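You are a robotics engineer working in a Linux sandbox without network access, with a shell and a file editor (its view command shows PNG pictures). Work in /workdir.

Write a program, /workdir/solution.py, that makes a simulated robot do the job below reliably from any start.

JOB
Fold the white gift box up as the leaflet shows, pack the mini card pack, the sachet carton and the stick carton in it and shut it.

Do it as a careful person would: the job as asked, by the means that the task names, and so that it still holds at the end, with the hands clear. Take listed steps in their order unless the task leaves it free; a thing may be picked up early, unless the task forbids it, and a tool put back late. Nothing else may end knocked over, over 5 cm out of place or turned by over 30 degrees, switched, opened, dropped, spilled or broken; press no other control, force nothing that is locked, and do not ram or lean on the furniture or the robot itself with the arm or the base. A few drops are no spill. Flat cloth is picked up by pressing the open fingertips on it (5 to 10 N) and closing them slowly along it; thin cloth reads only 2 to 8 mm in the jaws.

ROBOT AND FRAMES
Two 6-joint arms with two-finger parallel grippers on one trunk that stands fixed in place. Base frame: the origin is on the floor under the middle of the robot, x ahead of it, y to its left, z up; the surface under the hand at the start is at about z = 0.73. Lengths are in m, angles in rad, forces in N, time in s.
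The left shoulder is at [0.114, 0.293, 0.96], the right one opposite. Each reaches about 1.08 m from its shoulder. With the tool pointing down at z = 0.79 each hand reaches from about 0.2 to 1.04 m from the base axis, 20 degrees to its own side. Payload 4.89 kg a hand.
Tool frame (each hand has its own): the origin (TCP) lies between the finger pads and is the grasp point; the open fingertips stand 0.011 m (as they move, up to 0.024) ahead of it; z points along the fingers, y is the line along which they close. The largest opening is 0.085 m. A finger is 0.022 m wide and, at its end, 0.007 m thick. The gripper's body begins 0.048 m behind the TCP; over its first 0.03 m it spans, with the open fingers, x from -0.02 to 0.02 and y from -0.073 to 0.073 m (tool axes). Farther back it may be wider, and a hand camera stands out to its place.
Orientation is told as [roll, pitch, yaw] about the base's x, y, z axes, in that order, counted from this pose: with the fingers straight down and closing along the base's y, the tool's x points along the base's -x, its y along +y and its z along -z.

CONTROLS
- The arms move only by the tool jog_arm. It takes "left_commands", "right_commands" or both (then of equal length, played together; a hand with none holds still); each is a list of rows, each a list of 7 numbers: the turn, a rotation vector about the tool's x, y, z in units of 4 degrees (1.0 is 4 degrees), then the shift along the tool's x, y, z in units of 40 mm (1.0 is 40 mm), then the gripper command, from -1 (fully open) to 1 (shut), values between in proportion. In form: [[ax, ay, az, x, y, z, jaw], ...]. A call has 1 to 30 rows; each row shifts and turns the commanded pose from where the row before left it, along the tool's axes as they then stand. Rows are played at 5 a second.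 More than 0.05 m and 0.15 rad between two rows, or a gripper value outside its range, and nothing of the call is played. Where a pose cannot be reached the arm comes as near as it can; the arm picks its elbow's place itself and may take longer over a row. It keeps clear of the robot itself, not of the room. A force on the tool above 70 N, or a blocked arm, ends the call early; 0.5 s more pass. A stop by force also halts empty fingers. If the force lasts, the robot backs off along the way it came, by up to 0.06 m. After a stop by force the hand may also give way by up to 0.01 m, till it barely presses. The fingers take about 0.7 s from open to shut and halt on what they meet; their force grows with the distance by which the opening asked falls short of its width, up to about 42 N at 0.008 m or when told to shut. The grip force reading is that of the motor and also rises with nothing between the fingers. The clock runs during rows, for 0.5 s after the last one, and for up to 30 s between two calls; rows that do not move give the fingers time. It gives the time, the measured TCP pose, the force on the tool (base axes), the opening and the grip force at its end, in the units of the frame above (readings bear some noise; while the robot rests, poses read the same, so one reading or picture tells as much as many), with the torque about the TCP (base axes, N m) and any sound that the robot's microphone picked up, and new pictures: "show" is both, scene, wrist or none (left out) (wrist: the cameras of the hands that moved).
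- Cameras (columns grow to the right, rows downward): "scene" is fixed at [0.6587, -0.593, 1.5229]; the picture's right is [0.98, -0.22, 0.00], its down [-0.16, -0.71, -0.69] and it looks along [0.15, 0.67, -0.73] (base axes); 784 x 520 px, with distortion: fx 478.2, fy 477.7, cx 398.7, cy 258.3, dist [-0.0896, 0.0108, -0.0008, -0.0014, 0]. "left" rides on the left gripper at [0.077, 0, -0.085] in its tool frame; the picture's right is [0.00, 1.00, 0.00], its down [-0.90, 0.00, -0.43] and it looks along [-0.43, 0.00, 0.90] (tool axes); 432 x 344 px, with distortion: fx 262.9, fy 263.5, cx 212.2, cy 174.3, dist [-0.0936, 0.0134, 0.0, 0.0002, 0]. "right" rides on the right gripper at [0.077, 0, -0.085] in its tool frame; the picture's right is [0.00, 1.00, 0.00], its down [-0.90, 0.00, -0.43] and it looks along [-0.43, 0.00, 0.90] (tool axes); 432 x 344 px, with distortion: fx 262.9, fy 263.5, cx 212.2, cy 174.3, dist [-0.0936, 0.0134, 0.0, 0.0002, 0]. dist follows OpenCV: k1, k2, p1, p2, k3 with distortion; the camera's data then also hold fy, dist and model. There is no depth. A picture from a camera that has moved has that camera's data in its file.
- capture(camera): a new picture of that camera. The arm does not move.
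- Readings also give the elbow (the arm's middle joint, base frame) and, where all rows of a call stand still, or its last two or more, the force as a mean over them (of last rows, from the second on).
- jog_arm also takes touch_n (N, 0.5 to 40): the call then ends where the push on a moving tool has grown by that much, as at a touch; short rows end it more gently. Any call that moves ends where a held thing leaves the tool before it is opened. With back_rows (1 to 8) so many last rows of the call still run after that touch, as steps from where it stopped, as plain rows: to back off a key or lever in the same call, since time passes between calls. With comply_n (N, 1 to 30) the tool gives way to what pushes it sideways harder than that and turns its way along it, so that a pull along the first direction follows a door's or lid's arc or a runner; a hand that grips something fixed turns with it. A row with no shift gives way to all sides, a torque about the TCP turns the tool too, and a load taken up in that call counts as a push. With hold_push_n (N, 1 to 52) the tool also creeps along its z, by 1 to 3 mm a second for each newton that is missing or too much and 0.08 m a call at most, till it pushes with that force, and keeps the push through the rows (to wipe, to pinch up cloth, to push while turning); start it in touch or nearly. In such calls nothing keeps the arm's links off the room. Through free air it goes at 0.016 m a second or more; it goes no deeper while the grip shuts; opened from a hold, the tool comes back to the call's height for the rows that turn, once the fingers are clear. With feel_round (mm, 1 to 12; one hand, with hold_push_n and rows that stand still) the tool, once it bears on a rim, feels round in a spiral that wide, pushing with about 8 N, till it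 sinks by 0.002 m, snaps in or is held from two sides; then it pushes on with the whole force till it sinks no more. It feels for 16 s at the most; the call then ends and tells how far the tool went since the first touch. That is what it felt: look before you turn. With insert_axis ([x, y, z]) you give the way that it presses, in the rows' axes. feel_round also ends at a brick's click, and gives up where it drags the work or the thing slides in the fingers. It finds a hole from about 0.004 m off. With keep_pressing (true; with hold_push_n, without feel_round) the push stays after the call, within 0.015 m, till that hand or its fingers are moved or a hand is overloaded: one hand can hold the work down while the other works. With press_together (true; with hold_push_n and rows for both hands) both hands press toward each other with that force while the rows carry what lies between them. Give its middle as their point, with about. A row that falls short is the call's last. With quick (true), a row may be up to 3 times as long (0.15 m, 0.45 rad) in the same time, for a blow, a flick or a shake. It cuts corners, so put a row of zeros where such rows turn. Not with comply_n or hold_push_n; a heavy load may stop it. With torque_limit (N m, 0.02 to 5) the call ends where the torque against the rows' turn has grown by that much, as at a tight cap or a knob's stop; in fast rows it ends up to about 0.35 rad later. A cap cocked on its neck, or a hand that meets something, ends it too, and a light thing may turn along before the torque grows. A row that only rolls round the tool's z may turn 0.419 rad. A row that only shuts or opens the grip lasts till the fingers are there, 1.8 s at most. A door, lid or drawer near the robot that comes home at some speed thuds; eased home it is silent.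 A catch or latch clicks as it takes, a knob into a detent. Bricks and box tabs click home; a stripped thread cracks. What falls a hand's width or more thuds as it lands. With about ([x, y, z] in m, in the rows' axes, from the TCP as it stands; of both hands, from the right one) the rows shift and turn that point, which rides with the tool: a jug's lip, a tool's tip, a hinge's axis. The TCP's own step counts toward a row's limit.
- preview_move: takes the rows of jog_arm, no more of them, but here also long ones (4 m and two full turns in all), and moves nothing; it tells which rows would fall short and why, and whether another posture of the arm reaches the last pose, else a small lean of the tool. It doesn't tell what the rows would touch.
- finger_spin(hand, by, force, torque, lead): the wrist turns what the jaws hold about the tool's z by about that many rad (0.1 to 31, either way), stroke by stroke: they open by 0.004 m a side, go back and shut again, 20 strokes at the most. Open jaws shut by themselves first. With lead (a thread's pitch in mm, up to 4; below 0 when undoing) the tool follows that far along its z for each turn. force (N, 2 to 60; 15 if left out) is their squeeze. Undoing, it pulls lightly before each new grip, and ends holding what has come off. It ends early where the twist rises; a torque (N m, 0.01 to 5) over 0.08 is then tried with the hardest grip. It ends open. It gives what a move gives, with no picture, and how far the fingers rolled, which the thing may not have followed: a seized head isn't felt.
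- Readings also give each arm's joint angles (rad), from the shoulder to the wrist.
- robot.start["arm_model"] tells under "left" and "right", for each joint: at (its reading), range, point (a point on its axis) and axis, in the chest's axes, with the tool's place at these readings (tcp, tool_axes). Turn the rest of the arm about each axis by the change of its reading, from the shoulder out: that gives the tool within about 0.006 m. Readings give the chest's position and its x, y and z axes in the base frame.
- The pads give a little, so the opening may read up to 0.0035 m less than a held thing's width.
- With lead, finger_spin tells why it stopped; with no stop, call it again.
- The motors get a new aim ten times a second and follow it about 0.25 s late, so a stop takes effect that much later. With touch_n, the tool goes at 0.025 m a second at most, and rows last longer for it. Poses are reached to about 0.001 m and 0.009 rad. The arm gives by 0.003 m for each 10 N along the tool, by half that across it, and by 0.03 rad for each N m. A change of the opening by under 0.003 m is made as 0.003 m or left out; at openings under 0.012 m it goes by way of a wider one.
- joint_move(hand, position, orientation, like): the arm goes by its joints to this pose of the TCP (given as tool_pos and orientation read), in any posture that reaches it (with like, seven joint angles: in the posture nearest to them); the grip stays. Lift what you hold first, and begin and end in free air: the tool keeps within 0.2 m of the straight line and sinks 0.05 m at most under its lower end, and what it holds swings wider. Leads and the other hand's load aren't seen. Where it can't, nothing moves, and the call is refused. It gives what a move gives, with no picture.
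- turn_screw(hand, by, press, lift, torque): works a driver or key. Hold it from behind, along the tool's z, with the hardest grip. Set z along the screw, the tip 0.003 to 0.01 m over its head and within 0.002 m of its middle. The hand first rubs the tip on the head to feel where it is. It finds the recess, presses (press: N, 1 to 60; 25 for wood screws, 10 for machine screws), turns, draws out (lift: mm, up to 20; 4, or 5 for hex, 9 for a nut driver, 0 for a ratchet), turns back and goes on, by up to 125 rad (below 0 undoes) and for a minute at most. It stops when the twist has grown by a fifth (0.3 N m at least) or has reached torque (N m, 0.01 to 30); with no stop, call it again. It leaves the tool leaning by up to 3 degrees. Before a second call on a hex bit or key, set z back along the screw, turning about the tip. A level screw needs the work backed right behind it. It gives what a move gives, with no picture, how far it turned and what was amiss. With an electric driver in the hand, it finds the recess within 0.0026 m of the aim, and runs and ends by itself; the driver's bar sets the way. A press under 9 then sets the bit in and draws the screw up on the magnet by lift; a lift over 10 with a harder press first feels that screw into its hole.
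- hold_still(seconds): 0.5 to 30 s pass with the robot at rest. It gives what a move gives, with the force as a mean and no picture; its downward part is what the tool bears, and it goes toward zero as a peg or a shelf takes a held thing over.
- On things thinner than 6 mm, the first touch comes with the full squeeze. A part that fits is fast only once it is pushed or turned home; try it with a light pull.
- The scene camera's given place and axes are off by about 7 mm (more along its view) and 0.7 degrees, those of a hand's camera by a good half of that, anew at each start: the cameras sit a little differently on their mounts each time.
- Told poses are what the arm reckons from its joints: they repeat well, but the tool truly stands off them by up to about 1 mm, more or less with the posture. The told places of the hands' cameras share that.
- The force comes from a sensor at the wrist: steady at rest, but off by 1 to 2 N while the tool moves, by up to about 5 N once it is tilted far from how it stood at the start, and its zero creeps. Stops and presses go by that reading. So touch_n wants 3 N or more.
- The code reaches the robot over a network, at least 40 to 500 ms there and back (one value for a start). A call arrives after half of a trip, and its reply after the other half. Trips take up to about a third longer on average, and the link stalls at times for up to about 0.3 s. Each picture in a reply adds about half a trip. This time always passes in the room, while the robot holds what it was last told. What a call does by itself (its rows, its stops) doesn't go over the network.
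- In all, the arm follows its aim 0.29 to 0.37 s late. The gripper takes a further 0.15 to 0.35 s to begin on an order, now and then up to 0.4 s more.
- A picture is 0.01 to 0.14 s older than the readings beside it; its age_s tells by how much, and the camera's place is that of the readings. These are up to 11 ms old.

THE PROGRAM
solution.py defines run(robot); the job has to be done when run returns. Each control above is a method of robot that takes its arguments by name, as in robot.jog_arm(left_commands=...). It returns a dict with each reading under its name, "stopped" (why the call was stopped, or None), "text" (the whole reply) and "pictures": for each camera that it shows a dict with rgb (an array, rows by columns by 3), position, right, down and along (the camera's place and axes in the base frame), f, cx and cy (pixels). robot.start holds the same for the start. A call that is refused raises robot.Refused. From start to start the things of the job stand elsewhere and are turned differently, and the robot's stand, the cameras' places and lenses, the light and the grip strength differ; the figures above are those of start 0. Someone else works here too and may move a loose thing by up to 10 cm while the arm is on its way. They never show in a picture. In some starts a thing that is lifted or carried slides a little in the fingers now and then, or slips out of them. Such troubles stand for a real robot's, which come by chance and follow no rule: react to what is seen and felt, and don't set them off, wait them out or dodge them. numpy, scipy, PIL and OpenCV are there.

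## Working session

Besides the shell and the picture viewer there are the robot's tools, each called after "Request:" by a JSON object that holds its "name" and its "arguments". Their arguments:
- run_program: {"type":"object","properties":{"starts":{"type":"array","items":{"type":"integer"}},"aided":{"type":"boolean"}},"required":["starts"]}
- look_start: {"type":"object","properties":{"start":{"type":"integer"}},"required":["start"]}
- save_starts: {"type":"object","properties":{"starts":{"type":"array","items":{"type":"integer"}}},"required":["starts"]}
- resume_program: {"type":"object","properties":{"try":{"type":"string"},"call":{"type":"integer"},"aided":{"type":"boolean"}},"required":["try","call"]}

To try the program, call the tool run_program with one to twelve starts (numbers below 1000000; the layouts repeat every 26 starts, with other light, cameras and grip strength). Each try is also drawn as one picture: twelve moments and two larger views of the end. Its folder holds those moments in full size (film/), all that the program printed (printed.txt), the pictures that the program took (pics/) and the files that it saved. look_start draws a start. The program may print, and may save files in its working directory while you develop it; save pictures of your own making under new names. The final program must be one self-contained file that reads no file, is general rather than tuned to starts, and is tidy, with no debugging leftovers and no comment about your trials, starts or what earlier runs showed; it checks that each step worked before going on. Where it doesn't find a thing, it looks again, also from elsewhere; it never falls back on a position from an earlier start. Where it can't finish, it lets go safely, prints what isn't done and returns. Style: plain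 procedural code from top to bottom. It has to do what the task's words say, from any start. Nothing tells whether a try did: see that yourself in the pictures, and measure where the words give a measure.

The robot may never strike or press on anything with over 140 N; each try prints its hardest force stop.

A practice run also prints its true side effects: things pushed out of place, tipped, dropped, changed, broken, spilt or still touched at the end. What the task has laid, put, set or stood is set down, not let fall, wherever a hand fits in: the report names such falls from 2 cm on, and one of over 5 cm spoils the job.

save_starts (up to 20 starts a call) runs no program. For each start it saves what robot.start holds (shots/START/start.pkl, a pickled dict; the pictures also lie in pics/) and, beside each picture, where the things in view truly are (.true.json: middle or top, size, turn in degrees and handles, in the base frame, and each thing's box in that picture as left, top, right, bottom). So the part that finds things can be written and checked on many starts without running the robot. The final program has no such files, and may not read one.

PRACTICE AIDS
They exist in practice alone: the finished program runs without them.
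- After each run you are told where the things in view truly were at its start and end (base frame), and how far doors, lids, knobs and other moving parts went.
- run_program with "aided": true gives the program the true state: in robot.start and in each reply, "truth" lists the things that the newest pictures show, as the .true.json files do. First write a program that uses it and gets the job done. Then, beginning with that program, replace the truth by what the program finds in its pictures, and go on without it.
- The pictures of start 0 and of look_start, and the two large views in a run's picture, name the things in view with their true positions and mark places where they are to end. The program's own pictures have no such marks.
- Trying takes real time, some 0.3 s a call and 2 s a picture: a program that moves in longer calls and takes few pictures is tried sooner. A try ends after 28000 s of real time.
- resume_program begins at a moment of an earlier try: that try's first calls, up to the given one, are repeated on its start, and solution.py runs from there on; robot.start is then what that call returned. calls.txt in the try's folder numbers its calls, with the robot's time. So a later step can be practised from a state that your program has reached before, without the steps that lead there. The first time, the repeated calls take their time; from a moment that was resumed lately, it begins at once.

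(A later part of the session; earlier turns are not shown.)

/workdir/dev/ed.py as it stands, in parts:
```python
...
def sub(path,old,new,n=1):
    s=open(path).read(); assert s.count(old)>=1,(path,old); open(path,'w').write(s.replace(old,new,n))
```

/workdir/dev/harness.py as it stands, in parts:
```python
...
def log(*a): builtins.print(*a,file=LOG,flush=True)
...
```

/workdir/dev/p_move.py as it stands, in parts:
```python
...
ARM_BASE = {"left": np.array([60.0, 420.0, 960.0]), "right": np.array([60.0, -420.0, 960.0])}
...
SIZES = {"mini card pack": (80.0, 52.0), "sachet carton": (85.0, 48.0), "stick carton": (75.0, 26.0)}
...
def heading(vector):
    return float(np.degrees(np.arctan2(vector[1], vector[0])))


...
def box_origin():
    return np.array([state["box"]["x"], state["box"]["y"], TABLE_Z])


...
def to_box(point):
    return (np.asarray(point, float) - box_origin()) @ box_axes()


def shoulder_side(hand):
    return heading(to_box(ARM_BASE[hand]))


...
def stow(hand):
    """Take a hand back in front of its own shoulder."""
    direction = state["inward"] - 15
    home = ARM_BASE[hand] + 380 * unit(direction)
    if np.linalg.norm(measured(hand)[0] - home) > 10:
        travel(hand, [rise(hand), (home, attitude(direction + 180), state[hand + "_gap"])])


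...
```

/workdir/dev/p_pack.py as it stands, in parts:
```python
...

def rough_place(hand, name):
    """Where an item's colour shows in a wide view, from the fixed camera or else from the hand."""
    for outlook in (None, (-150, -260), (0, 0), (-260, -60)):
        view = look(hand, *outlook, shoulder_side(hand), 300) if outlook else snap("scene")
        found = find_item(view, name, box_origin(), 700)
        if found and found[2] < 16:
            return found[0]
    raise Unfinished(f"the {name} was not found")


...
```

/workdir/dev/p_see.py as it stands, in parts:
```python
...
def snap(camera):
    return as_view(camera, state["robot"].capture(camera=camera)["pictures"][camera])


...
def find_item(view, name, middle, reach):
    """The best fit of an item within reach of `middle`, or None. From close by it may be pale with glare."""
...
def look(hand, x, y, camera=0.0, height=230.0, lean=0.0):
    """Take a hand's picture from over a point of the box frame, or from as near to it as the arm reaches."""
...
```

View /workdir/runs/075_start86/film.png

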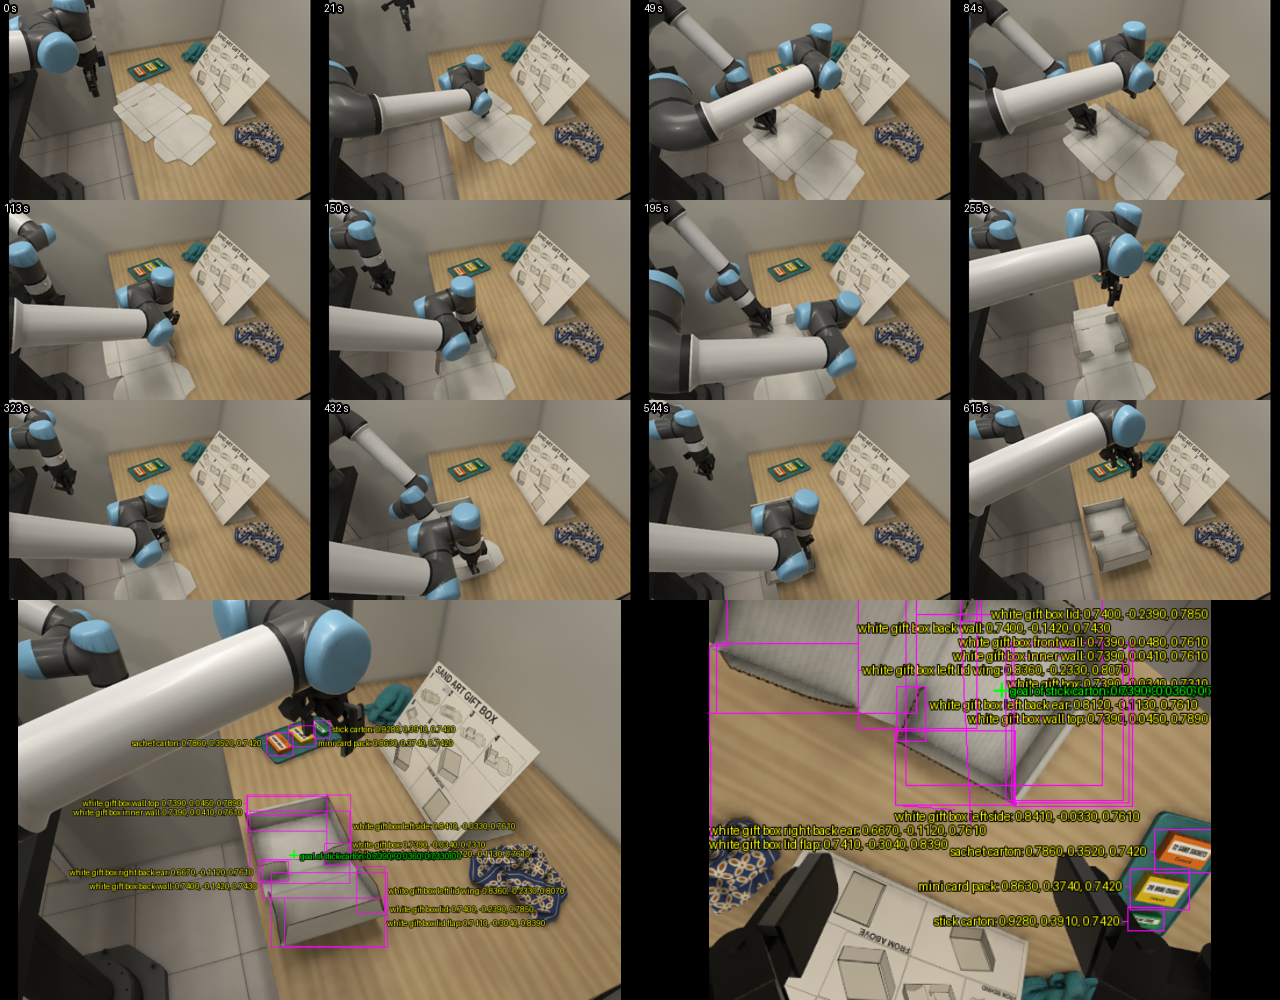

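```bash
cd /workdir && cat dev/t_lib.py; sed -n 1,80p dev/t_items.py; cat runs/075_start86/pics/237_scene.json; ls runs/075_start86/pics | head -12; ls shots | wc -l
```

```text
import pickle,json,glob,time,sys
for p in('move','see','fold','pack','lid'): exec(open(f'/workdir/dev/p_{p}.py').read())
np.set_printoptions(precision=1,suppress=True,linewidth=200)
def note(*a): pass
H=open('/workdir/dev/harness.py').read(); exec(H[H.index('def mine('):H.index('def peek')]); exec(H[H.index('def versus('):H.index('def keep')])
def fat(v):
    rgb=v['rgb'].astype(np.float32); sh=cv2.GaussianBlur(np.dstack([rgb[...,2]-.35*rgb[...,0],rgb[...,2]]),(0,0),.6); return {**v,'rgb':rgb,'shades':sh,'white':np.percentile(sh[...,0],95)}
def load(run,start,n): return pickle.load(open(glob.glob(f'/workdir/runs/{int(run):03d}_start{start}')[0]+'/fit%03d.pkl'%int(n),'rb'))
def draw(view,model,k=2):
    im=cv2.resize(view['rgb'].astype(np.uint8)[:,:,::-1],None,fx=k,fy=k,interpolation=cv2.INTER_CUBIC)
    n,s,p,nr,o,c=find_edges(view,model,3.)
    for q,oo,cc in zip(p,o,c): cv2.circle(im,tuple(((q+.5)*k-.5).round().astype(int)),2 if k>1 else 1,(0,200,0) if cc>.5 and abs(oo)<1.5 else (0,0,255),-1)
    return im
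def sheet(ims,cols,path='/workdir/dev/m1.png'):
    h,w=ims[0].shape[:2]; ims=[cv2.resize(i,(w,h)) for i in ims]; ims+=[0*ims[0]]*(-len(ims)%cols)
    cv2.imwrite(path,np.vstack([np.hstack(ims[i:i+cols]) for i in range(0,len(ims),cols)]))
"t_items run [start]: refit items in all saved hand views"
exec(open('/workdir/dev/t_lib.py').read())
for d in sorted(glob.glob(f'/workdir/runs/{int(sys.argv[1]):03d}_start'+(sys.argv[2] if len(sys.argv)>2 else '*'))):
    out=[]; state['white']={}
    for f in sorted(glob.glob(d+'/fit*.pkl')):
        a=pickle.load(open(f,'rb'))
        if a[0]=='survey':
            state['box']=a[2]
            for v in a[1][::-1]: learn_white(fat(v))
            continue
        v=fat(a[1]); state['box']=a[3]; o=''
        for n in SIZES:
            t=v.get('T',{}).get(n)
            if not t or (a[0]=='item' and n!=a[2]): continue
            c=np.array(t['centre'])*1000
            if a[0]=='fit' and np.linalg.norm(c-box_origin())>100: continue
            far=v['camera']=='scene' or v['place'][2]>1120
            r=find_item(v,n,box_origin() if far else c+(12,-9,0),700 if far else 110)
            o+=' %s%s'%(n[:2],'-' if not r else '%.1f(%.0f,%.0f)'%(r[2],np.linalg.norm((r[0]-c)[:2]),wrap(r[1]-t['yaw'],180)))
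        if o: out.append(f"{int(f[-7:-4])}{v['camera'][0].upper() if far else a[0][0]}{o}")
    print(d[-8:],' | '.join(out[:int(sys.argv[3]) if len(sys.argv)>3 else 99]))
{"position": [0.6285, -0.5997, 1.4607], "right": [0.9488, -0.3158, 0.0], "down": [-0.2177, -0.654, -0.7245], "along": [0.2288, 0.6874, -0.6893], "f": 497.2, "cx": 398.7, "cy": 258.3, "fy": 496.6, "dist": [-0.0896, 0.0108, -0.0008, -0.0014, 0], "model": "radial", "age_s": 0.032}000_left.json
000_left.png
000_right.json
000_right.png
000_scene.json
000_scene.png
003_right.json
003_right.png
005_right.json
005_right.png
008_right.json
008_right.png
26
```

```bash
cd /workdir && python -c "
from PIL import Image
p='runs/075_start86/pics/'
a=Image.open(p+'237_scene.png'); ims=[Image.open(p+n+'_right.png') for n in ('239','241','243')]
m=Image.new('RGB',(1296,520+344)); m.paste(a,(0,0)); m.paste(a.crop((300,120,450,240)).resize((500,400),Image.LANCZOS),(790,0))
for i,x in enumerate(ims): m.paste(x,(432*i,520))
m.save('dev/m1.png')"
```

```text
(no output)
```

View /workdir/dev/m1.png

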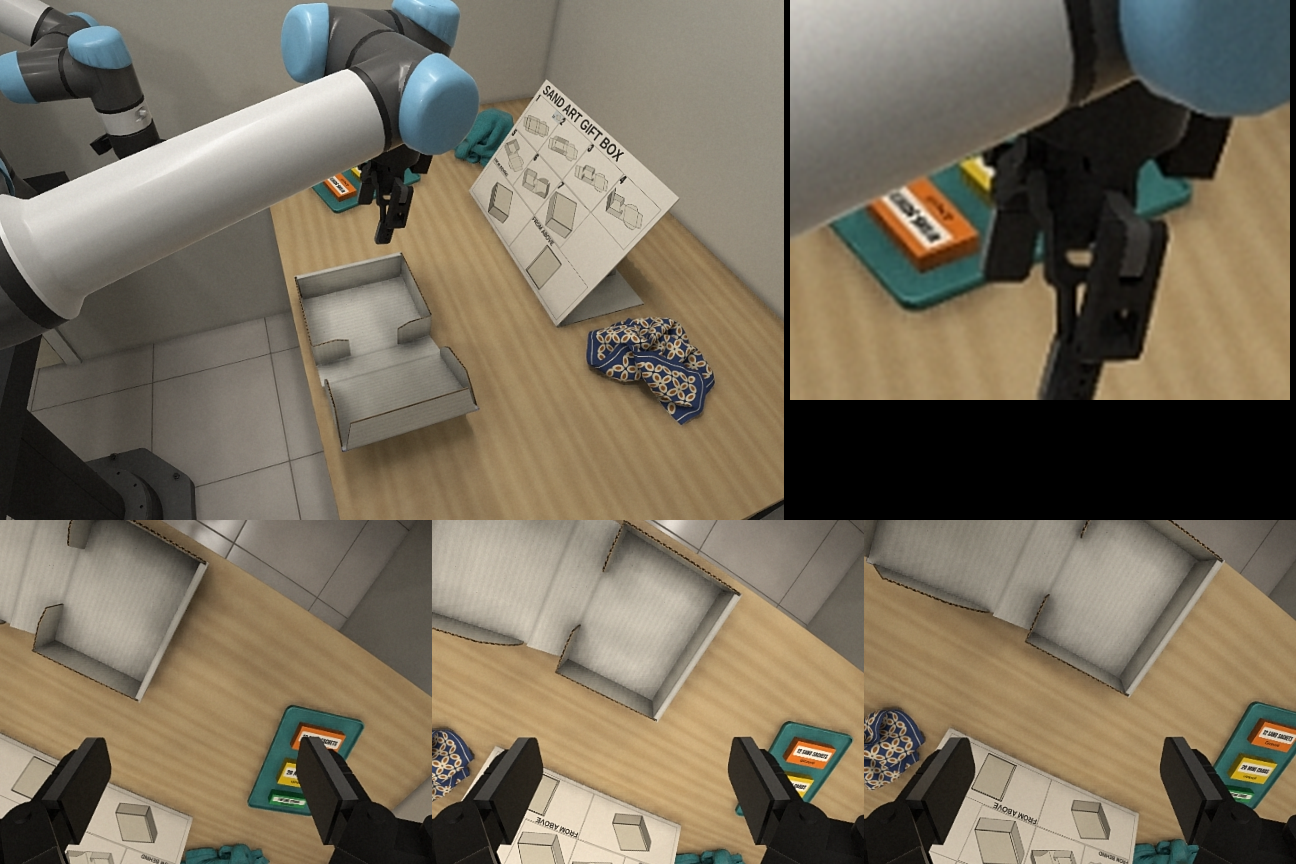

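```bash
cd /workdir && cat dev/mk; cat dev/ed.py; sed -n '/^def run(/,$p' dev/harness.py; cat dev/last
```

```text
#!/usr/bin/env python
"dev/mk stage1,stage2 [run_no after_stage] [v=N]"
import sys,glob,pickle,os
os.chdir('/workdir')
a=[x for x in sys.argv[1:] if '=' not in x]; o=dict(x.split('=') for x in sys.argv[1:] if '=' in x)
parts=[p for p in('move','see','fold','pack','lid','run') if os.path.exists(f'dev/p_{p}.py') and p not in o.get('skip','')]
s='\n'.join(open(f'dev/p_{p}.py').read() for p in parts); saved=None
if len(a)>1:
    d=glob.glob(f'runs/{int(a[1]):03d}_start'+o.get('s','*'))[0]; t,st=pickle.load(open(f'{d}/{a[2]}.pkl','rb')); saved=pickle.dumps(st)
    c=[l.split() for l in open(d+'/calls.txt')]; n=min(c,key=lambda l:(round(abs(float(l[1])-t),1),l[3]=='capture'))
    print('resume',os.path.basename(d),n)
s+=f"\nVERB={o.get('v',1)}\nSAVED={saved!r}\nSTAGES={a[0].split(',')!r}\n"+open('dev/harness.py').read()
if os.path.exists('dev/extra.py'): s+=open('dev/extra.py').read()
open('solution.py','w').write(s); compile(s,'s','exec')
M,S,F,P,L=[f'/workdir/dev/p_{x}.py' for x in('move','see','fold','pack','lid')]; H='/workdir/dev/harness.py'; K='/workdir/dev/mock.py'
def sub(path,old,new,n=1):
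    s=open(path).read(); assert s.count(old)>=1,(path,old); open(path,'w').write(s.replace(old,new,n))
def run(robot):
    robot_start=robot.start; t0=time.time()
    begin(robot); state.update(pickle.loads(SAVED) if SAVED else {})
    if 'table' in state: state['inward'],state['edge']=state['table']; state.setdefault('left end',795.)
    try:
        for s in STAGES:
            log('==',s,'t%.0f'%state['reply']['time'],time.strftime('%H:%M:%S'),'cpu%.0f'%time.process_time()); globals()[s]()
            wait(0.5); r=state['reply']
            pickle.dump((r['time'],{k:v for k,v in state.items() if k not in('robot','reply')}),open(s+'.pkl','wb'))
        log('DONE t%.0f'%r['time'],time.strftime('%H:%M:%S'))
    except Exception as e:
        log('FAIL',repr(e)[:200],[f'{f.name}:{f.lineno}' for f in traceback.extract_tb(e.__traceback__)][1:])
        for h in('left','right'): log(h,tip(h),'e',(measured(h)[0]-state[h][0])@box_axes(),'F',force(h),'q',np.degrees(state['reply'][h+'_joint angles']).round())
        log(state['reply']['text'][:200].split('\n')[0]); log(angles(peek()))
cd /workdir; for d in $(ls -d runs/* | tail -${1:-1}); do echo "#### $d"; cat $d/log.txt | sed 's/  */ /g; s/\[ /[/g; s/ \]/]/g; s/\. / /g; s/\.\]/]/g' | sed 's/ stopped in row/ row/; s/(\(left\|right\) hand): the force on the tool//' | grep -E "${2:-.}" | cut -c1-${3:-170}; done
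```

```bash
cd /workdir && python - <<'E'
exec(open('dev/ed.py').read())
sub(P,'''def rough_place(hand, name):
    """Where an item's colour shows in a wide view, from the fixed camera or else from the hand."""
    for outlook in (None, (-150, -260), (0, 0), (-260, -60)):
        view = look(hand, *outlook, shoulder_side(hand), 300) if outlook else snap("scene")
        found''','''def wide_views(hand):
    """Pictures of the table: from the fixed camera, again with the arms out of its way, then from the hand."""
    yield snap("scene")
    for either in ARM_BASE:
        stow(either)
    yield snap("scene")
    for x, y in ((-80, -330), (0, 0), (-220, -200)):
        yield look(hand, x, y, heading(to_box(ARM_BASE[hand]) - (x, y, 0)), 300, -15)


def rough_place(hand, name):
    """Where an item's colour shows in a wide view."""
    for view in wide_views(hand):
        found''')
E
cat > dev/extra.py <<'E'

def probe():
    for hand in ('right','left'):
        for k,v in enumerate(wide_views(hand)):
            o=''
            for n in SIZES:
                f=find_item(v,n,box_origin(),700)
                o+=' %s %s'%(n[:2],'-' if not f else '%.1f(%.0f,%.0f)'%(f[2],*f[0][:2]))
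            log('probe',hand,k,o)
    stow('left')
E
for s in 79 72 74 54; do dev/mk probe,pack 70 lift_lid s=$s v=0; done; for s in 52 57 59 63; do dev/mk probe,pack 69 lift_lid s=$s v=0; done
```

```text
resume 070_start79 ['207', '688.5', 's', 'hold_still']
resume 070_start72 ['237', '693.1', 's', 'hold_still']
resume 070_start74 ['199', '583.1', 's', 'hold_still']
resume 070_start54 ['194', '616.2', 's', 'hold_still']
resume 069_start52 ['202', '631.6', 's', 'hold_still']
resume 069_start57 ['194', '613.5', 's', 'hold_still']
resume 069_start59 ['200', '612.8', 's', 'hold_still']
resume 069_start63 ['201', '626.5', 's', 'hold_still']
```

```bash
cd /workdir && dev/mk survey,fold_sides,fold_ears,fold_front,fold_lid_panels,lift_lid,probe,pack v=0
```

```text
(no output)
```

Request:
{"name": "run_program", "arguments": {"starts": [86,72,74,54,56,57,63], "aided": true}}

```text
start 86: the program ran to its end; ended at 634 s after 209 calls; force stops 0; side effects: none; picture: runs/076_start86/film.png
truly, at the start (base frame, m): white gift box middle [0.782, 0.043, 0.731], turned -157.0 degrees; mini card pack middle [0.863, 0.374, 0.742], turned 106.0 degrees; white gift box inside top [0.783, 0.042, 0.733], turned -157.0 degrees; sachet carton middle [0.786, 0.352, 0.742], turned 105.0 degrees; stick carton middle [0.928, 0.391, 0.742], turned 107.0 degrees; white gift box right side middle [0.662, -0.007, 0.731], turned to 0.0 degrees (shut 90.0, open 0.0); white gift box right front ear middle [0.62, 0.092, 0.731], turned to -0.0 degrees (shut 90.0, open 0.0); white gift box right back ear middle [0.704, -0.107, 0.731], turned to 0.0 degrees (shut 90.0, open 0.0); white gift box right lid wing middle [0.758, -0.205, 0.731], turned to 0.0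 degrees (shut 90.0, open 0.0); white gift box front wall middle [0.739, 0.145, 0.731], turned to -0.0 degrees (shut 90.0, open 0.0); white gift box back wall middle [0.826, -0.059, 0.731], turned to -0.0 degrees (shut 90.0, open 0.0); white gift box wall top middle [0.727, 0.175, 0.731], turned to -0.0 degrees (shut 90.0, open 0.0); white gift box inner wall middle [0.714, 0.205, 0.731], turned to -0.0 degrees (shut 90.0, open 0.0); white gift box lid middle [0.867, -0.156, 0.731], turned to 0.0 degrees (shut 90.0, open 0.0); gift tray middle [0.852, 0.37, 0.736], turned 106.0 degrees
truly, at the end (base frame, m): white gift box middle [0.739, -0.033, 0.731], turned -180.0 degrees; mini card pack middle [0.863, 0.374, 0.742], turned 106.0 degrees; white gift box inside top [0.739, -0.035, 0.733], turned -180.0 degrees; sachet carton middle [0.786, 0.352, 0.742], turned 105.0 degrees; stick carton middle [0.928, 0.391, 0.742], turned 107.0 degrees; gift tray middle [0.852, 0.37, 0.736], turned 106.0 degrees; white gift box wall top middle [0.739, 0.046, 0.789], turned to 90.8 degrees (shut 90.0, open 0.0); white gift box front wall middle [0.739, 0.049, 0.761], turned to 89.5 degrees (shut 90.0, open 0.0); white gift box inner wall middle [0.739, 0.042, 0.761], turned to 88.5 degrees (shut 90.0, open 0.0); white gift box right lid wing middle [0.644, -0.233, 0.807], turned to 94.7 degrees (shut 90.0, open 0.0); white gift box lid flap middle [0.739, -0.304, 0.839], turned to 78.1 degrees (shut 90.0, open 0.0); white gift box right front ear middle [0.667, 0.045, 0.761], turned to 89.6 degrees (shut 90.0, open 0.0); white gift box left side middle [0.841, -0.033, 0.761], turned to 89.5 degrees (shut 90.0, open 0.0)
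truly, parts that move: white gift box right side turns from 90 (shut) to 0 (open) degrees: 0 at the start, 0 to 150.1 on the way, 89.6 at the end; white gift box right front ear turns from 90 (shut) to 0 (open) degrees: -0 at the start, -40.8 to 156 on the way, 89.6 at the end; white gift box right back ear turns from 90 (shut) to 0 (open) degrees: 0 at the start, -40.8 to 155.9 on the way, 90.3 at the end; white gift box right lid wing turns from 90 (shut) to 0 (open) degrees: 0 at the start, 0 to 160.7 on the way, 94.7 at the end; white gift box front wall turns from 90 (shut) to 0 (open) degrees: -0 at the start, -0 to 90.5 on the way, 89.5 at the end; white gift box back wall turns from 90 (shut) to 0 (open) degrees: -0 at the start, -0.1 to 65.8 on the way, 23.7 at the end; white gift box wall top turns from 90 (shut) to 0 (open) degrees: -0 at the start, -0 to 97.8 on the way, 90.8 at the end; white gift box inner wall turns from 90 (shut) to 0 (open) degrees: -0 at the start, -0 to 108.7 on the way, 88.5 at the end

start 72: the program ran to its end; ended at 660 s after 223 calls; force stops 0; side effects: none; picture: runs/076_start72/film.png
truly, at the start (base frame, m): white gift box middle [0.515, -0.587, 0.731], turned 153.0 degrees; mini card pack middle [0.755, -0.301, 0.742], turned 55.0 degrees; white gift box inside top [0.514, -0.588, 0.733], turned 153.0 degrees; sachet carton middle [0.689, -0.255, 0.742], turned 54.0 degrees; stick carton middle [0.81, -0.339, 0.742], turned 56.0 degrees; white gift box right side middle [0.399, -0.527, 0.731], turned to 0.0 degrees (shut 90.0, open 0.0); white gift box right back ear middle [0.35, -0.622, 0.731], turned to 0.0 degrees (shut 90.0, open 0.0); white gift box right front ear middle [0.449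, -0.431, 0.731], turned to -0.0 degrees (shut 90.0, open 0.0); white gift box back wall middle [0.464, -0.685, 0.731], turned to -0.0 degrees (shut 90.0, open 0.0); white gift box right lid wing middle [0.308, -0.727, 0.731], turned to 0.0 degrees (shut 90.0, open 0.0); white gift box front wall middle [0.566, -0.488, 0.731], turned to -0.0 degrees (shut 90.0, open 0.0); white gift box wall top middle [0.581, -0.46, 0.731], turned to -0.0 degrees (shut 90.0, open 0.0); white gift box inner wall middle [0.596, -0.431, 0.731], turned to -0.0 degrees (shut 90.0, open 0.0); white gift box lid middle [0.415, -0.779, 0.731], turned to 0.0 degrees (shut 90.0, open 0.0); white gift box left side middle [0.631, -0.647, 0.731], turned to 0.0 degrees (shut 90.0, open 0.0); gift tray middle [0.745, -0.294, 0.736], turned 55.0 degrees
truly, at the end (base frame, m): white gift box middle [0.561, -0.412, 0.731], turned 135.0 degrees; mini card pack middle [0.755, -0.301, 0.742], turned 55.0 degrees; white gift box inside top [0.56, -0.414, 0.733], turned 135.0 degrees; sachet carton middle [0.689, -0.255, 0.742], turned 54.0 degrees; stick carton middle [0.81, -0.339, 0.742], turned 56.0 degrees; white gift box lid flap middle [0.371, -0.604, 0.838], turned to 78.5 degrees (shut 90.0, open 0.0); white gift box wall top middle [0.617, -0.357, 0.79], turned to 82.9 degrees (shut 90.0, open 0.0); white gift box lid middle [0.417, -0.558, 0.784], turned to -0.5 degrees (shut 90.0, open 0.0); white gift box left lid wing middle [0.488, -0.621, 0.806], turned to 95.9 degrees (shut 90.0, open 0.0); gift tray middle [0.745, -0.294, 0.736], turned 55.0 degrees; white gift box front wall middle [0.619, -0.354, 0.761], turned to 89.6 degrees (shut 90.0, open 0.0); white gift box inner wall middle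 [0.614, -0.359, 0.762], turned to 96.3 degrees (shut 90.0, open 0.0); white gift box right lid wing middle [0.353, -0.487, 0.806], turned to 94.0 degrees (shut 90.0, open 0.0); white gift box right side middle [0.489, -0.34, 0.761], turned to 88.8 degrees (shut 90.0, open 0.0); white gift box left side middle [0.634, -0.484, 0.761], turned to 89.4 degrees (shut 90.0, open 0.0); white gift box back wall middle [0.485, -0.489, 0.743], turned to 23.4 degrees (shut 90.0, open 0.0)
truly, parts that move: white gift box right side turns from 90 (shut) to 0 (open) degrees: 0 at the start, 0 to 146.9 on the way, 88.8 at the end; white gift box right back ear turns from 90 (shut) to 0 (open) degrees: 0 at the start, -27.9 to 158.6 on the way, 91.4 at the end; white gift box right front ear turns from 90 (shut) to 0 (open) degrees: -0 at the start, -27.9 to 155.2 on the way, 89.6 at the end; white gift box back wall turns from 90 (shut) to 0 (open) degrees: -0 at the start, -0.5 to 65.5 on the way, 23.4 at the end; white gift box right lid wing turns from 90 (shut) to 0 (open) degrees: 0 at the start, 0 to 159.5 on the way, 94 at the end; white gift box front wall turns from 90 (shut) to 0 (open) degrees: -0 at the start, -0 to 90.4 on the way, 89.6 at the end; white gift box wall top turns from 90 (shut) to 0 (open) degrees: -0 at the start, -0 to 96.4 on the way, 82.9 at the end; white gift box inner wall turns from 90 (shut) to 0 (open) degrees: -0 at the start, -0 to 109.6 on the way, 96.3 at the end

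start 74: the program ran to its end; ended at 630 s after 218 calls; force stops 0; side effects: none; picture: runs/076_start74/film.png
truly, at the start (base frame, m): white gift box middle [0.756, -0.331, 0.731], turned 134.0 degrees; mini card pack middle [0.932, -0.037, 0.742], turned -39.0 degrees; white gift box inside top [0.755, -0.332, 0.733], turned 134.0 degrees; sachet carton middle [0.983, 0.025, 0.742], turned -40.0 degrees; stick carton middle [0.89, -0.088, 0.742], turned -38.0 degrees; white gift box lid middle [0.601, -0.481, 0.731], turned to 0.0 degrees (shut 90.0, open 0.0); white gift box right lid wing middle [0.515, -0.398, 0.731], turned to 0.0 degrees (shut 90.0, open 0.0); white gift box lid flap middle [0.528, -0.551, 0.731], turned to 0.0 degrees (shut 90.0, open 0.0); white gift box back wall middle [0.677, -0.408, 0.731], turned to -0.0 degrees (shut 90.0, open 0.0); white gift box right back ear middle [0.588, -0.312, 0.731], turned to 0.0 degrees (shut 90.0, open 0.0); white gift box left lid wing middle [0.681, -0.569, 0.731], turned to 0.0 degrees (shut 90.0, open 0.0); white gift box left back ear middle [0.77, -0.5, 0.731], turned to 0.0 degrees (shut 90.0, open 0.0); white gift box right side middle [0.666, -0.237, 0.731], turned to 0.0 degrees (shut 90.0, open 0.0); white gift box left side middle [0.847, -0.425, 0.731], turned to 0.0 degrees (shut 90.0, open 0.0); white gift box front wall middle [0.836, -0.254, 0.731], turned to -0.0 degrees (shut 90.0, open 0.0); white gift box right front ear middle [0.743, -0.162, 0.731], turned to -0.0 degrees (shut 90.0, open 0.0)
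truly, at the end (base frame, m): white gift box middle [0.654, -0.321, 0.731], turned 135.0 degrees; mini card pack middle [0.932, -0.037, 0.742], turned -39.0 degrees; white gift box inside top [0.652, -0.322, 0.733], turned 135.0 degrees; sachet carton middle [0.983, 0.025, 0.742], turned -40.0 degrees; stick carton middle [0.89, -0.088, 0.742], turned -38.0 degrees; gift tray middle [0.94, -0.027, 0.736], turned -39.0 degrees; white gift box lid flap middle [0.464, -0.511, 0.843], turned to 78.0 degrees (shut 90.0, open 0.0); white gift box wall top middle [0.709, -0.266, 0.79], turned to 86.2 degrees (shut 90.0, open 0.0); white gift box front wall middle [0.711, -0.263, 0.761], turned to 89.5 degrees (shut 90.0, open 0.0); white gift box inner wall middle [0.706, -0.268, 0.761], turned to 93.0 degrees (shut 90.0, open 0.0); white gift box right side middle [0.582, -0.249, 0.761], turned to 89.5 degrees (shut 90.0, open 0.0); white gift box lid middle [0.51, -0.466, 0.787], turned to -0.5 degrees (shut 90.0, open 0.0); white gift box left lid wing middle [0.581, -0.529, 0.809], turned to 94.4 degrees (shut 90.0, open 0.0); white gift box right lid wing middle [0.447, -0.394, 0.809], turned to 95.2 degrees (shut 90.0, open 0.0); white gift box left side middle [0.726, -0.393, 0.761], turned to 89.5 degrees (shut 90.0, open 0.0)
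truly, parts that move: white gift box lid turns from 90 (shut) to 0 (open) degrees: 0 at the start, -0.5 to 5.7 on the way, -0.5 at the end; white gift box right lid wing turns from 90 (shut) to 0 (open) degrees: 0 at the start, 0 to 161.6 on the way, 95.2 at the end; white gift box lid flap turns from 90 (shut) to 0 (open) degrees: 0 at the start, 0 to 133.1 on the way, 78 at the end; white gift box back wall turns from 90 (shut) to 0 (open) degrees: -0 at the start, -0.5 to 67.2 on the way, 24.8 at the end; white gift box right back ear turns from 90 (shut) to 0 (open) degrees: 0 at the start, -34.5 to 158.4 on the way, 91.7 at the end; white gift box left lid wing turns from 90 (shut) to 0 (open) degrees: 0 at the start, 0 to 160.2 on the way, 94.4 at the end; white gift box left back ear turns from 90 (shut) to 0 (open) degrees: 0 at the start, -27.9 to 153.9 on the way, 88.9 at the end; white gift box right side turns from 90 (shut) to 0 (open) degrees: 0 at the start, 0 to 148.6 on the way, 89.5 at the end

start 54: the program ran to its end; ended at 666 s after 213 calls; force stops 0; side effects: none; picture: runs/076_start54/film.png
truly, at the start (base frame, m): white gift box middle [0.661, -0.377, 0.731], turned 136.0 degrees; mini card pack middle [0.944, -0.113, 0.742], turned 99.0 degrees; white gift box inside top [0.66, -0.378, 0.733], turned 136.0 degrees; sachet carton middle [0.865, -0.126, 0.742], turned 98.0 degrees; stick carton middle [1.01, -0.102, 0.742], turned 100.0 degrees; white gift box right back ear middle [0.493, -0.364, 0.731], turned to 0.0 degrees (shut 90.0, open 0.0); white gift box right side middle [0.567, -0.286, 0.731], turned to 0.0 degrees (shut 90.0, open 0.0); white gift box back wall middle [0.585, -0.457, 0.731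], turned to -0.0 degrees (shut 90.0, open 0.0); white gift box right lid wing middle [0.423, -0.453, 0.731], turned to 0.0 degrees (shut 90.0, open 0.0); white gift box lid middle [0.512, -0.533, 0.731], turned to 0.0 degrees (shut 90.0, open 0.0); white gift box right front ear middle [0.641, -0.209, 0.731], turned to -0.0 degrees (shut 90.0, open 0.0); white gift box front wall middle [0.738, -0.297, 0.731], turned to -0.0 degrees (shut 90.0, open 0.0); white gift box left back ear middle [0.681, -0.545, 0.731], turned to 0.0 degrees (shut 90.0, open 0.0); white gift box wall top middle [0.76, -0.273, 0.731], turned to -0.0 degrees (shut 90.0, open 0.0); white gift box left side middle [0.756, -0.467, 0.731], turned to 0.0 degrees (shut 90.0, open 0.0); white gift box left lid wing middle [0.596, -0.618, 0.731], turned to 0.0 degrees (shut 90.0, open 0.0)
truly, at the end (base frame, m): white gift box middle [0.652, -0.323, 0.731], turned 135.0 degrees; mini card pack middle [0.944, -0.113, 0.742], turned 99.0 degrees; white gift box inside top [0.651, -0.324, 0.733], turned 135.0 degrees; sachet carton middle [0.865, -0.126, 0.742], turned 98.0 degrees; stick carton middle [1.01, -0.102, 0.742], turned 100.0 degrees; gift tray middle [0.932, -0.115, 0.736], turned 99.0 degrees; white gift box lid flap middle [0.461, -0.513, 0.841], turned to 78.7 degrees (shut 90.0, open 0.0); white gift box wall top middle [0.708, -0.267, 0.79], turned to 87.0 degrees (shut 90.0, open 0.0); white gift box front wall middle [0.71, -0.265, 0.761], turned to 89.5 degrees (shut 90.0, open 0.0); white gift box right side middle [0.58, -0.25, 0.761], turned to 89.4 degrees (shut 90.0, open 0.0); white gift box lid middle [0.507, -0.467, 0.786], turned to -0.4 degrees (shut 90.0, open 0.0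); white gift box left lid wing middle [0.578, -0.53, 0.808], turned to 96.2 degrees (shut 90.0, open 0.0); white gift box right lid wing middle [0.444, -0.396, 0.808], turned to 94.8 degrees (shut 90.0, open 0.0); white gift box left side middle [0.724, -0.395, 0.761], turned to 89.5 degrees (shut 90.0, open 0.0)
truly, parts that move: white gift box right back ear turns from 90 (shut) to 0 (open) degrees: 0 at the start, -35.1 to 159.3 on the way, 92.4 at the end; white gift box right side turns from 90 (shut) to 0 (open) degrees: 0 at the start, 0 to 148.7 on the way, 89.4 at the end; white gift box back wall turns from 90 (shut) to 0 (open) degrees: -0 at the start, -0.2 to 65.9 on the way, 24 at the end; white gift box right lid wing turns from 90 (shut) to 0 (open) degrees: 0 at the start, 0 to 160.5 on the way, 94.8 at the end; white gift box lid turns from 90 (shut) to 0 (open) degrees: 0 at the start, -0.4 to 5.7 on the way, -0.4 at the end; white gift box right front ear turns from 90 (shut) to 0 (open) degrees: -0 at the start, -35.2 to 154.5 on the way, 89.6 at the end; white gift box front wall turns from 90 (shut) to 0 (open) degrees: -0 at the start, -0 to 90.4 on the way, 89.5 at the end; white gift box left back ear turns from 90 (shut) to 0 (open) degrees: 0 at the start, -32.2 to 151.3 on the way, 87.9 at the end

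start 56: the program ran to its end; ended at 637 s after 212 calls; force stops 0; side effects: none; picture: runs/076_start56/film.png
truly, at the start (base frame, m): white gift box middle [0.686, -0.357, 0.731], turned 148.0 degrees; mini card pack middle [0.95, -0.117, 0.742], turned -86.0 degrees; white gift box inside top [0.685, -0.358, 0.733], turned 148.0 degrees; sachet carton middle [1.03, -0.112, 0.742], turned -87.0 degrees; stick carton middle [0.883, -0.121, 0.742], turned -85.0 degrees; white gift box right lid wing middle [0.468, -0.481, 0.731], turned to 0.0 degrees (shut 90.0, open 0.0); white gift box right back ear middle [0.518, -0.38, 0.731], turned to 0.0 degrees (shut 90.0, open 0.0); white gift box lid middle [0.572, -0.541, 0.731], turned to 0.0 degrees (shut 90.0, open 0.0); white gift box back wall middle [0.627, -0.451, 0.731], turned to -0.0 degrees (shut 90.0, open 0.0); white gift box lid flap middle [0.519, -0.627, 0.731], turned to 0.0 degrees (shut 90.0, open 0.0); white gift box right side middle [0.574, -0.288, 0.731], turned to 0.0 degrees (shut 90.0, open 0.0); white gift box left lid wing middle [0.672, -0.607, 0.731], turned to 0.0 degrees (shut 90.0, open 0.0); white gift box right front ear middle [0.631, -0.197, 0.731], turned to -0.0 degrees (shut 90.0, open 0.0); white gift box left back ear middle [0.74, -0.517, 0.731], turned to 0.0 degrees (shut 90.0, open 0.0)
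truly, at the end (base frame, m): white gift box middle [0.652, -0.323, 0.731], turned 135.0 degrees; mini card pack middle [0.95, -0.117, 0.742], turned -86.0 degrees; white gift box inside top [0.651, -0.324, 0.733], turned 135.0 degrees; sachet carton middle [1.03, -0.112, 0.742], turned -87.0 degrees; stick carton middle [0.883, -0.121, 0.742], turned -85.0 degrees; white gift box lid flap middle [0.463, -0.515, 0.841], turned to 78.5 degrees (shut 90.0, open 0.0); white gift box wall top middle [0.708, -0.267, 0.79], turned to 85.5 degrees (shut 90.0, open 0.0); gift tray middle [0.962, -0.116, 0.736], turned -86.0 degrees; white gift box front wall middle [0.71, -0.265, 0.761], turned to 89.5 degrees (shut 90.0, open 0.0); white gift box inner wall middle [0.705, -0.27, 0.761], turned to 93.8 degrees (shut 90.0, open 0.0); white gift box right side middle [0.58, -0.252, 0.761], turned to 89.6 degrees (shut 90.0, open 0.0); white gift box lid middle [0.509, -0.469, 0.786], turned to -0.4 degrees (shut 90.0, open 0.0); white gift box left lid wing middle [0.58, -0.531, 0.808], turned to 95.6 degrees (shut 90.0, open 0.0); white gift box right lid wing middle [0.445, -0.398, 0.808], turned to 95.6 degrees (shut 90.0, open 0.0); white gift box left side middle [0.725, -0.395, 0.761], turned to 89.6 degrees (shut 90.0, open 0.0)
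truly, parts that move: white gift box right lid wing turns from 90 (shut) to 0 (open) degrees: 0 at the start, 0 to 162.1 on the way, 95.6 at the end; white gift box right back ear turns from 90 (shut) to 0 (open) degrees: 0 at the start, -34.4 to 158.8 on the way, 91.9 at the end; white gift box lid turns from 90 (shut) to 0 (open) degrees: 0 at the start, -0.4 to 5.5 on the way, -0.4 at the end; white gift box back wall turns from 90 (shut) to 0 (open) degrees: -0 at the start, -0.4 to 67 on the way, 24.3 at the end; white gift box lid flap turns from 90 (shut) to 0 (open) degrees: 0 at the start, 0 to 134.3 on the way, 78.5 at the end; white gift box right side turns from 90 (shut) to 0 (open) degrees: 0 at the start, 0 to 148.6 on the way, 89.6 at the end; white gift box left lid wing turns from 90 (shut) to 0 (open) degrees: 0 at the start, 0 to 162.2 on the way, 95.6 at the end; white gift box right front ear turns from 90 (shut) to 0 (open) degrees: -0 at the start, -34.5 to 151.2 on the way, 89.6 at the end

start 57: the program ran to its end; ended at 653 s after 210 calls; force stops 0; side effects: none; picture: runs/076_start57/film.png
truly, at the start (base frame, m): white gift box middle [0.778, -0.005, 0.731], turned 180.0 degrees; mini card pack middle [0.794, 0.345, 0.742], turned -166.0 degrees; white gift box inside top [0.778, -0.006, 0.733], turned 180.0 degrees; sachet carton middle [0.814, 0.267, 0.742], turned -167.0 degrees; stick carton middle [0.777, 0.41, 0.742], turned -165.0 degrees; white gift box right back ear middle [0.647, -0.112, 0.731], turned to 0.0 degrees (shut 90.0, open 0.0); white gift box right lid wing middle [0.658, -0.224, 0.731], turned to 0.0 degrees (shut 90.0, open 0.0); white gift box back wall middle [0.778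, -0.115, 0.731], turned to -0.0 degrees (shut 90.0, open 0.0); white gift box right side middle [0.647, -0.005, 0.731], turned to 0.0 degrees (shut 90.0, open 0.0); white gift box lid middle [0.778, -0.221, 0.731], turned to 0.0 degrees (shut 90.0, open 0.0); white gift box lid flap middle [0.778, -0.322, 0.731], turned to 0.0 degrees (shut 90.0, open 0.0); gift tray middle [0.797, 0.333, 0.736], turned -166.0 degrees; white gift box right front ear middle [0.648, 0.103, 0.731], turned to -0.0 degrees (shut 90.0, open 0.0); white gift box left lid wing middle [0.897, -0.224, 0.731], turned to 0.0 degrees (shut 90.0, open 0.0); white gift box left back ear middle [0.908, -0.112, 0.731], turned to 0.0 degrees (shut 90.0, open 0.0); white gift box front wall middle [0.778, 0.106, 0.731], turned to -0.0 degrees (shut 90.0, open 0.0)
truly, at the end (base frame, m): white gift box middle [0.69, -0.033, 0.731], turned -180.0 degrees; mini card pack middle [0.794, 0.345, 0.742], turned -166.0 degrees; white gift box inside top [0.69, -0.034, 0.733], turned -180.0 degrees; sachet carton middle [0.814, 0.267, 0.742], turned -167.0 degrees; stick carton middle [0.777, 0.41, 0.742], turned -165.0 degrees; gift tray middle [0.797, 0.333, 0.736], turned -166.0 degrees; white gift box lid flap middle [0.691, -0.303, 0.839], turned to 78.5 degrees (shut 90.0, open 0.0); white gift box right lid wing middle [0.596, -0.233, 0.807], turned to 96.1 degrees (shut 90.0, open 0.0); white gift box wall top middle [0.689, 0.046, 0.79], turned to 87.6 degrees (shut 90.0, open 0.0); white gift box front wall middle [0.689, 0.049, 0.761], turned to 89.5 degrees (shut 90.0, open 0.0); white gift box lid middle [0.691, -0.238, 0.785], turned to -0.5 degrees (shut 90.0, open 0.0); white gift box left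 side middle [0.791, -0.032, 0.761], turned to 89.5 degrees (shut 90.0, open 0.0)
truly, parts that move: white gift box right back ear turns from 90 (shut) to 0 (open) degrees: 0 at the start, -31 to 154.3 on the way, 89.4 at the end; white gift box right lid wing turns from 90 (shut) to 0 (open) degrees: 0 at the start, 0 to 162.8 on the way, 96.1 at the end; white gift box back wall turns from 90 (shut) to 0 (open) degrees: -0 at the start, -0.2 to 66.1 on the way, 23.8 at the end; white gift box right side turns from 90 (shut) to 0 (open) degrees: 0 at the start, 0 to 147.8 on the way, 89.2 at the end; white gift box lid turns from 90 (shut) to 0 (open) degrees: 0 at the start, -0.5 to 5.6 on the way, -0.5 at the end; white gift box lid flap turns from 90 (shut) to 0 (open) degrees: 0 at the start, 0 to 133.7 on the way, 78.5 at the end; white gift box right front ear turns from 90 (shut) to 0 (open) degrees: -0 at the start, -31 to 153.7 on the way, 89.6 at the end; white gift box left lid wing turns from 90 (shut) to 0 (open) degrees: 0 at the start, 0 to 160 on the way, 94.3 at the end

start 63: the program ran to its end; ended at 674 s after 218 calls; force stops 0; side effects: none; picture: runs/076_start63/film.png
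truly, at the start (base frame, m): white gift box middle [0.754, 0.051, 0.731], turned -166.0 degrees; mini card pack middle [0.754, 0.411, 0.742], turned -29.0 degrees; white gift box inside top [0.754, 0.05, 0.733], turned -166.0 degrees; sachet carton middle [0.793, 0.481, 0.742], turned -30.0 degrees; stick carton middle [0.722, 0.352, 0.742], turned -28.0 degrees; white gift box right side middle [0.627, 0.02, 0.731], turned to 0.0 degrees (shut 90.0, open 0.0); white gift box right back ear middle [0.653, -0.085, 0.731], turned to 0.0 degrees (shut 90.0, open 0.0); white gift box right front ear middle [0.601, 0.124, 0.731], turned to -0.0 degrees (shut 90.0, open 0.0); white gift box right lid wing middle [0.691, -0.191, 0.731], turned to 0.0 degrees (shut 90.0, open 0.0); white gift box back wall middle [0.781, -0.056, 0.731], turned to -0.0 degrees (shut 90.0, open 0.0); white gift box front wall middle [0.727, 0.159, 0.731], turned to -0.0 degrees (shut 90.0, open 0.0); white gift box lid middle [0.806, -0.159, 0.731], turned to 0.0 degrees (shut 90.0, open 0.0); white gift box wall top middle [0.719, 0.19, 0.731], turned to -0.0 degrees (shut 90.0, open 0.0); gift tray middle [0.76, 0.421, 0.736], turned -29.0 degrees; white gift box inner wall middle [0.711, 0.221, 0.731], turned to -0.0 degrees (shut 90.0, open 0.0)
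truly, at the end (base frame, m): white gift box middle [0.69, -0.034, 0.731], turned 180.0 degrees; mini card pack middle [0.754, 0.411, 0.742], turned -29.0 degrees; white gift box inside top [0.69, -0.036, 0.733], turned 180.0 degrees; sachet carton middle [0.793, 0.481, 0.742], turned -30.0 degrees; stick carton middle [0.722, 0.352, 0.742], turned -28.0 degrees; gift tray middle [0.76, 0.421, 0.736], turned -29.0 degrees; white gift box lid flap middle [0.69, -0.305, 0.839], turned to 78.7 degrees (shut 90.0, open 0.0); white gift box wall top middle [0.69, 0.044, 0.79], turned to 88.6 degrees (shut 90.0, open 0.0); white gift box right lid wing middle [0.595, -0.234, 0.807], turned to 95.0 degrees (shut 90.0, open 0.0); white gift box front wall middle [0.69, 0.048, 0.761], turned to 89.5 degrees (shut 90.0, open 0.0); white gift box lid middle [0.69, -0.24, 0.785], turned to -0.5 degrees (shut 90.0, open 0.0); white gift box left side middle [0.792, -0.034, 0.761], turned to 89.6 degrees (shut 90.0, open 0.0)
truly, parts that move: white gift box right side turns from 90 (shut) to 0 (open) degrees: 0 at the start, 0 to 149.1 on the way, 89.1 at the end; white gift box right back ear turns from 90 (shut) to 0 (open) degrees: 0 at the start, -36.6 to 155 on the way, 90 at the end; white gift box right front ear turns from 90 (shut) to 0 (open) degrees: -0 at the start, -36.6 to 155.7 on the way, 89.6 at the end; white gift box right lid wing turns from 90 (shut) to 0 (open) degrees: 0 at the start, 0 to 161 on the way, 95 at the end; white gift box back wall turns from 90 (shut) to 0 (open) degrees: -0 at the start, -0.2 to 65.1 on the way, 23.6 at the end; white gift box front wall turns from 90 (shut) to 0 (open) degrees: -0 at the start, -0 to 90.5 on the way,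 89.5 at the end; white gift box lid turns from 90 (shut) to 0 (open) degrees: 0 at the start, -0.5 to 5.7 on the way, -0.5 at the end; white gift box wall top turns from 90 (shut) to 0 (open) degrees: -0 at the start, -0 to 97.9 on the way, 88.6 at the end
```

```bash
cd /workdir && dev/last 7 'probe|FAIL|####|DONE' 220
```

```text
#### runs/076_start54
== probe t627 07:41:40 cpu19
probe right 0 mi 10.7(958,-112) sa 2.1(865,-127) st 0.6(1010,-104)
probe right 1 mi 10.7(958,-112) sa 2.1(865,-127) st 0.6(1010,-104)
probe right 2 mi 11.0(951,-111) sa 8.7(874,-124) st 0.7(1010,-101)
probe right 3 mi 15.7(910,-129) sa 2.7(865,-126) st 9.8(1010,-115)
probe right 4 mi 2.1(944,-112) sa 9.3(874,-123) st 0.9(1011,-101)
probe left 0 mi 10.7(958,-112) sa 2.1(865,-127) st 0.5(1010,-104)
probe left 1 mi 10.7(958,-112) sa 2.1(865,-127) st 0.5(1010,-104)
FAIL KeyError('left') ['probe:1544', 'find_item:603', 'coloured:570']
#### runs/076_start56
== probe t604 07:41:29 cpu19
probe right 0 mi 9.1(936,-116) sa 1.9(1031,-111) st 1.2(884,-120)
probe right 1 mi 9.4(935,-116) sa 1.8(1031,-111) st 0.6(884,-121)
probe right 2 mi 9.4(933,-117) sa 7.8(1017,-111) st 0.4(885,-119)
probe right 3 mi 15.2(948,-140) sa 12.1(1033,-119) st 1.9(885,-120)
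probe right 4 mi 2.2(952,-116) sa 2.0(1032,-111) st 0.9(885,-120)
probe left 0 mi 9.3(935,-116) sa 7.8(1018,-112) st 0.6(885,-121)
probe left 1 mi 9.4(935,-116) sa 1.8(1031,-111) st 0.6(884,-121)
FAIL KeyError('left') ['probe:1544', 'find_item:603', 'coloured:570']
#### runs/076_start57
== probe t622 07:42:01 cpu20
probe right 0 mi 10.3(788,359) sa 1.9(812,268) st 0.5(776,410)
probe right 1 mi 10.3(788,359) sa 1.9(812,268) st 0.6(776,410)
probe right 2 mi 2.3(793,346) sa 1.9(814,269) st 1.1(777,412)
probe right 3 mi 9.5(783,342) sa 4.5(812,268) st 12.3(761,390)
probe right 4 mi 2.5(793,345) sa 2.4(813,268) st 1.0(777,411)
probe left 0 mi 10.3(788,359) sa 8.4(810,279) st 0.6(776,410)
probe left 1 mi 10.3(789,359) sa 8.3(809,279) st 0.6(776,410)
FAIL KeyError('left') ['probe:1544', 'find_item:603', 'coloured:570']
#### runs/076_start63
== probe t641 07:42:11 cpu20
probe right 0 mi 10.2(743,394) sa 9.1(783,466) st 1.1(720,350)
probe right 1 mi 10.2(743,394) sa 8.9(783,466) st 1.1(720,350)
probe right 2 mi 11.7(740,386) sa 11.5(781,461) st 2.4(721,350)
probe right 3 mi 13.8(740,385) sa - st 2.9(720,349)
probe right 4 mi 9.8(746,394) sa 9.5(784,464) st 2.2(721,351)
probe left 0 mi 10.9(743,394) sa 9.1(783,467) st 1.2(720,350)
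probe left 1 mi 10.2(743,394) sa 9.1(783,465) st 1.1(720,350)
FAIL KeyError('left') ['probe:1544', 'find_item:603', 'coloured:570']
#### runs/076_start72
== probe t630 07:42:18 cpu19
probe right 0 mi 12.4(765,-308) sa 11.4(699,-262) st 0.8(809,-338)
probe right 1 mi 12.0(764,-307) sa 11.4(699,-262) st 0.6(809,-338)
probe right 2 mi - sa - st 11.3(822,-321)
probe right 3 mi 2.7(754,-300) sa 2.3(688,-255) st 1.0(811,-337)
probe right 4 mi - sa - st 4.4(817,-341)
probe left 0 mi 11.8(758,-304) sa 11.4(699,-262) st 0.7(809,-338)
probe left 1 mi 12.0(757,-302) sa 11.4(699,-262) st 0.7(810,-338)
FAIL KeyError('left') ['probe:1544', 'find_item:603', 'coloured:570']
#### runs/076_start74
== probe t597 07:41:23 cpu20
probe right 0 mi 11.6(921,-50) sa 2.3(983,25) st 1.6(889,-91)
probe right 1 mi 11.9(920,-49) sa 2.3(983,25) st 1.5(888,-91)
probe right 2 mi 10.5(918,-53) sa 2.5(984,26) st 1.0(890,-88)
probe right 3 mi 25.0(903,-45) sa - st 2.7(892,-88)
probe right 4 mi 17.6(935,-60) sa 20.1(1004,-6) st 4.4(892,-92)
probe left 0 mi 11.7(921,-50) sa 2.2(983,25) st 1.4(888,-90)
probe left 1 mi 11.9(921,-50) sa 2.3(983,25) st 1.1(889,-90)
FAIL KeyError('left') ['probe:1544', 'find_item:603', 'coloured:570']
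#### runs/076_start86
== probe t604 07:41:41 cpu20
probe right 0 mi 30.9(834,379) sa 5.5(786,353) st -
probe right 1 mi 3.7(863,374) sa 3.4(785,353) st 1.3(927,393)
probe right 2 mi 2.5(864,374) sa 2.3(786,352) st 1.0(929,393)
probe right 3 mi 12.8(842,361) sa 3.1(786,351) st -
probe right 4 mi 2.7(863,374) sa 2.1(786,351) st 2.4(927,392)
probe left 0 mi 3.8(863,375) sa 3.9(785,352) st 1.1(927,392)
probe left 1 mi 3.8(863,374) sa 3.7(785,351) st 1.2(927,393)
FAIL KeyError('left') ['probe:1544', 'find_item:603', 'coloured:570']
```

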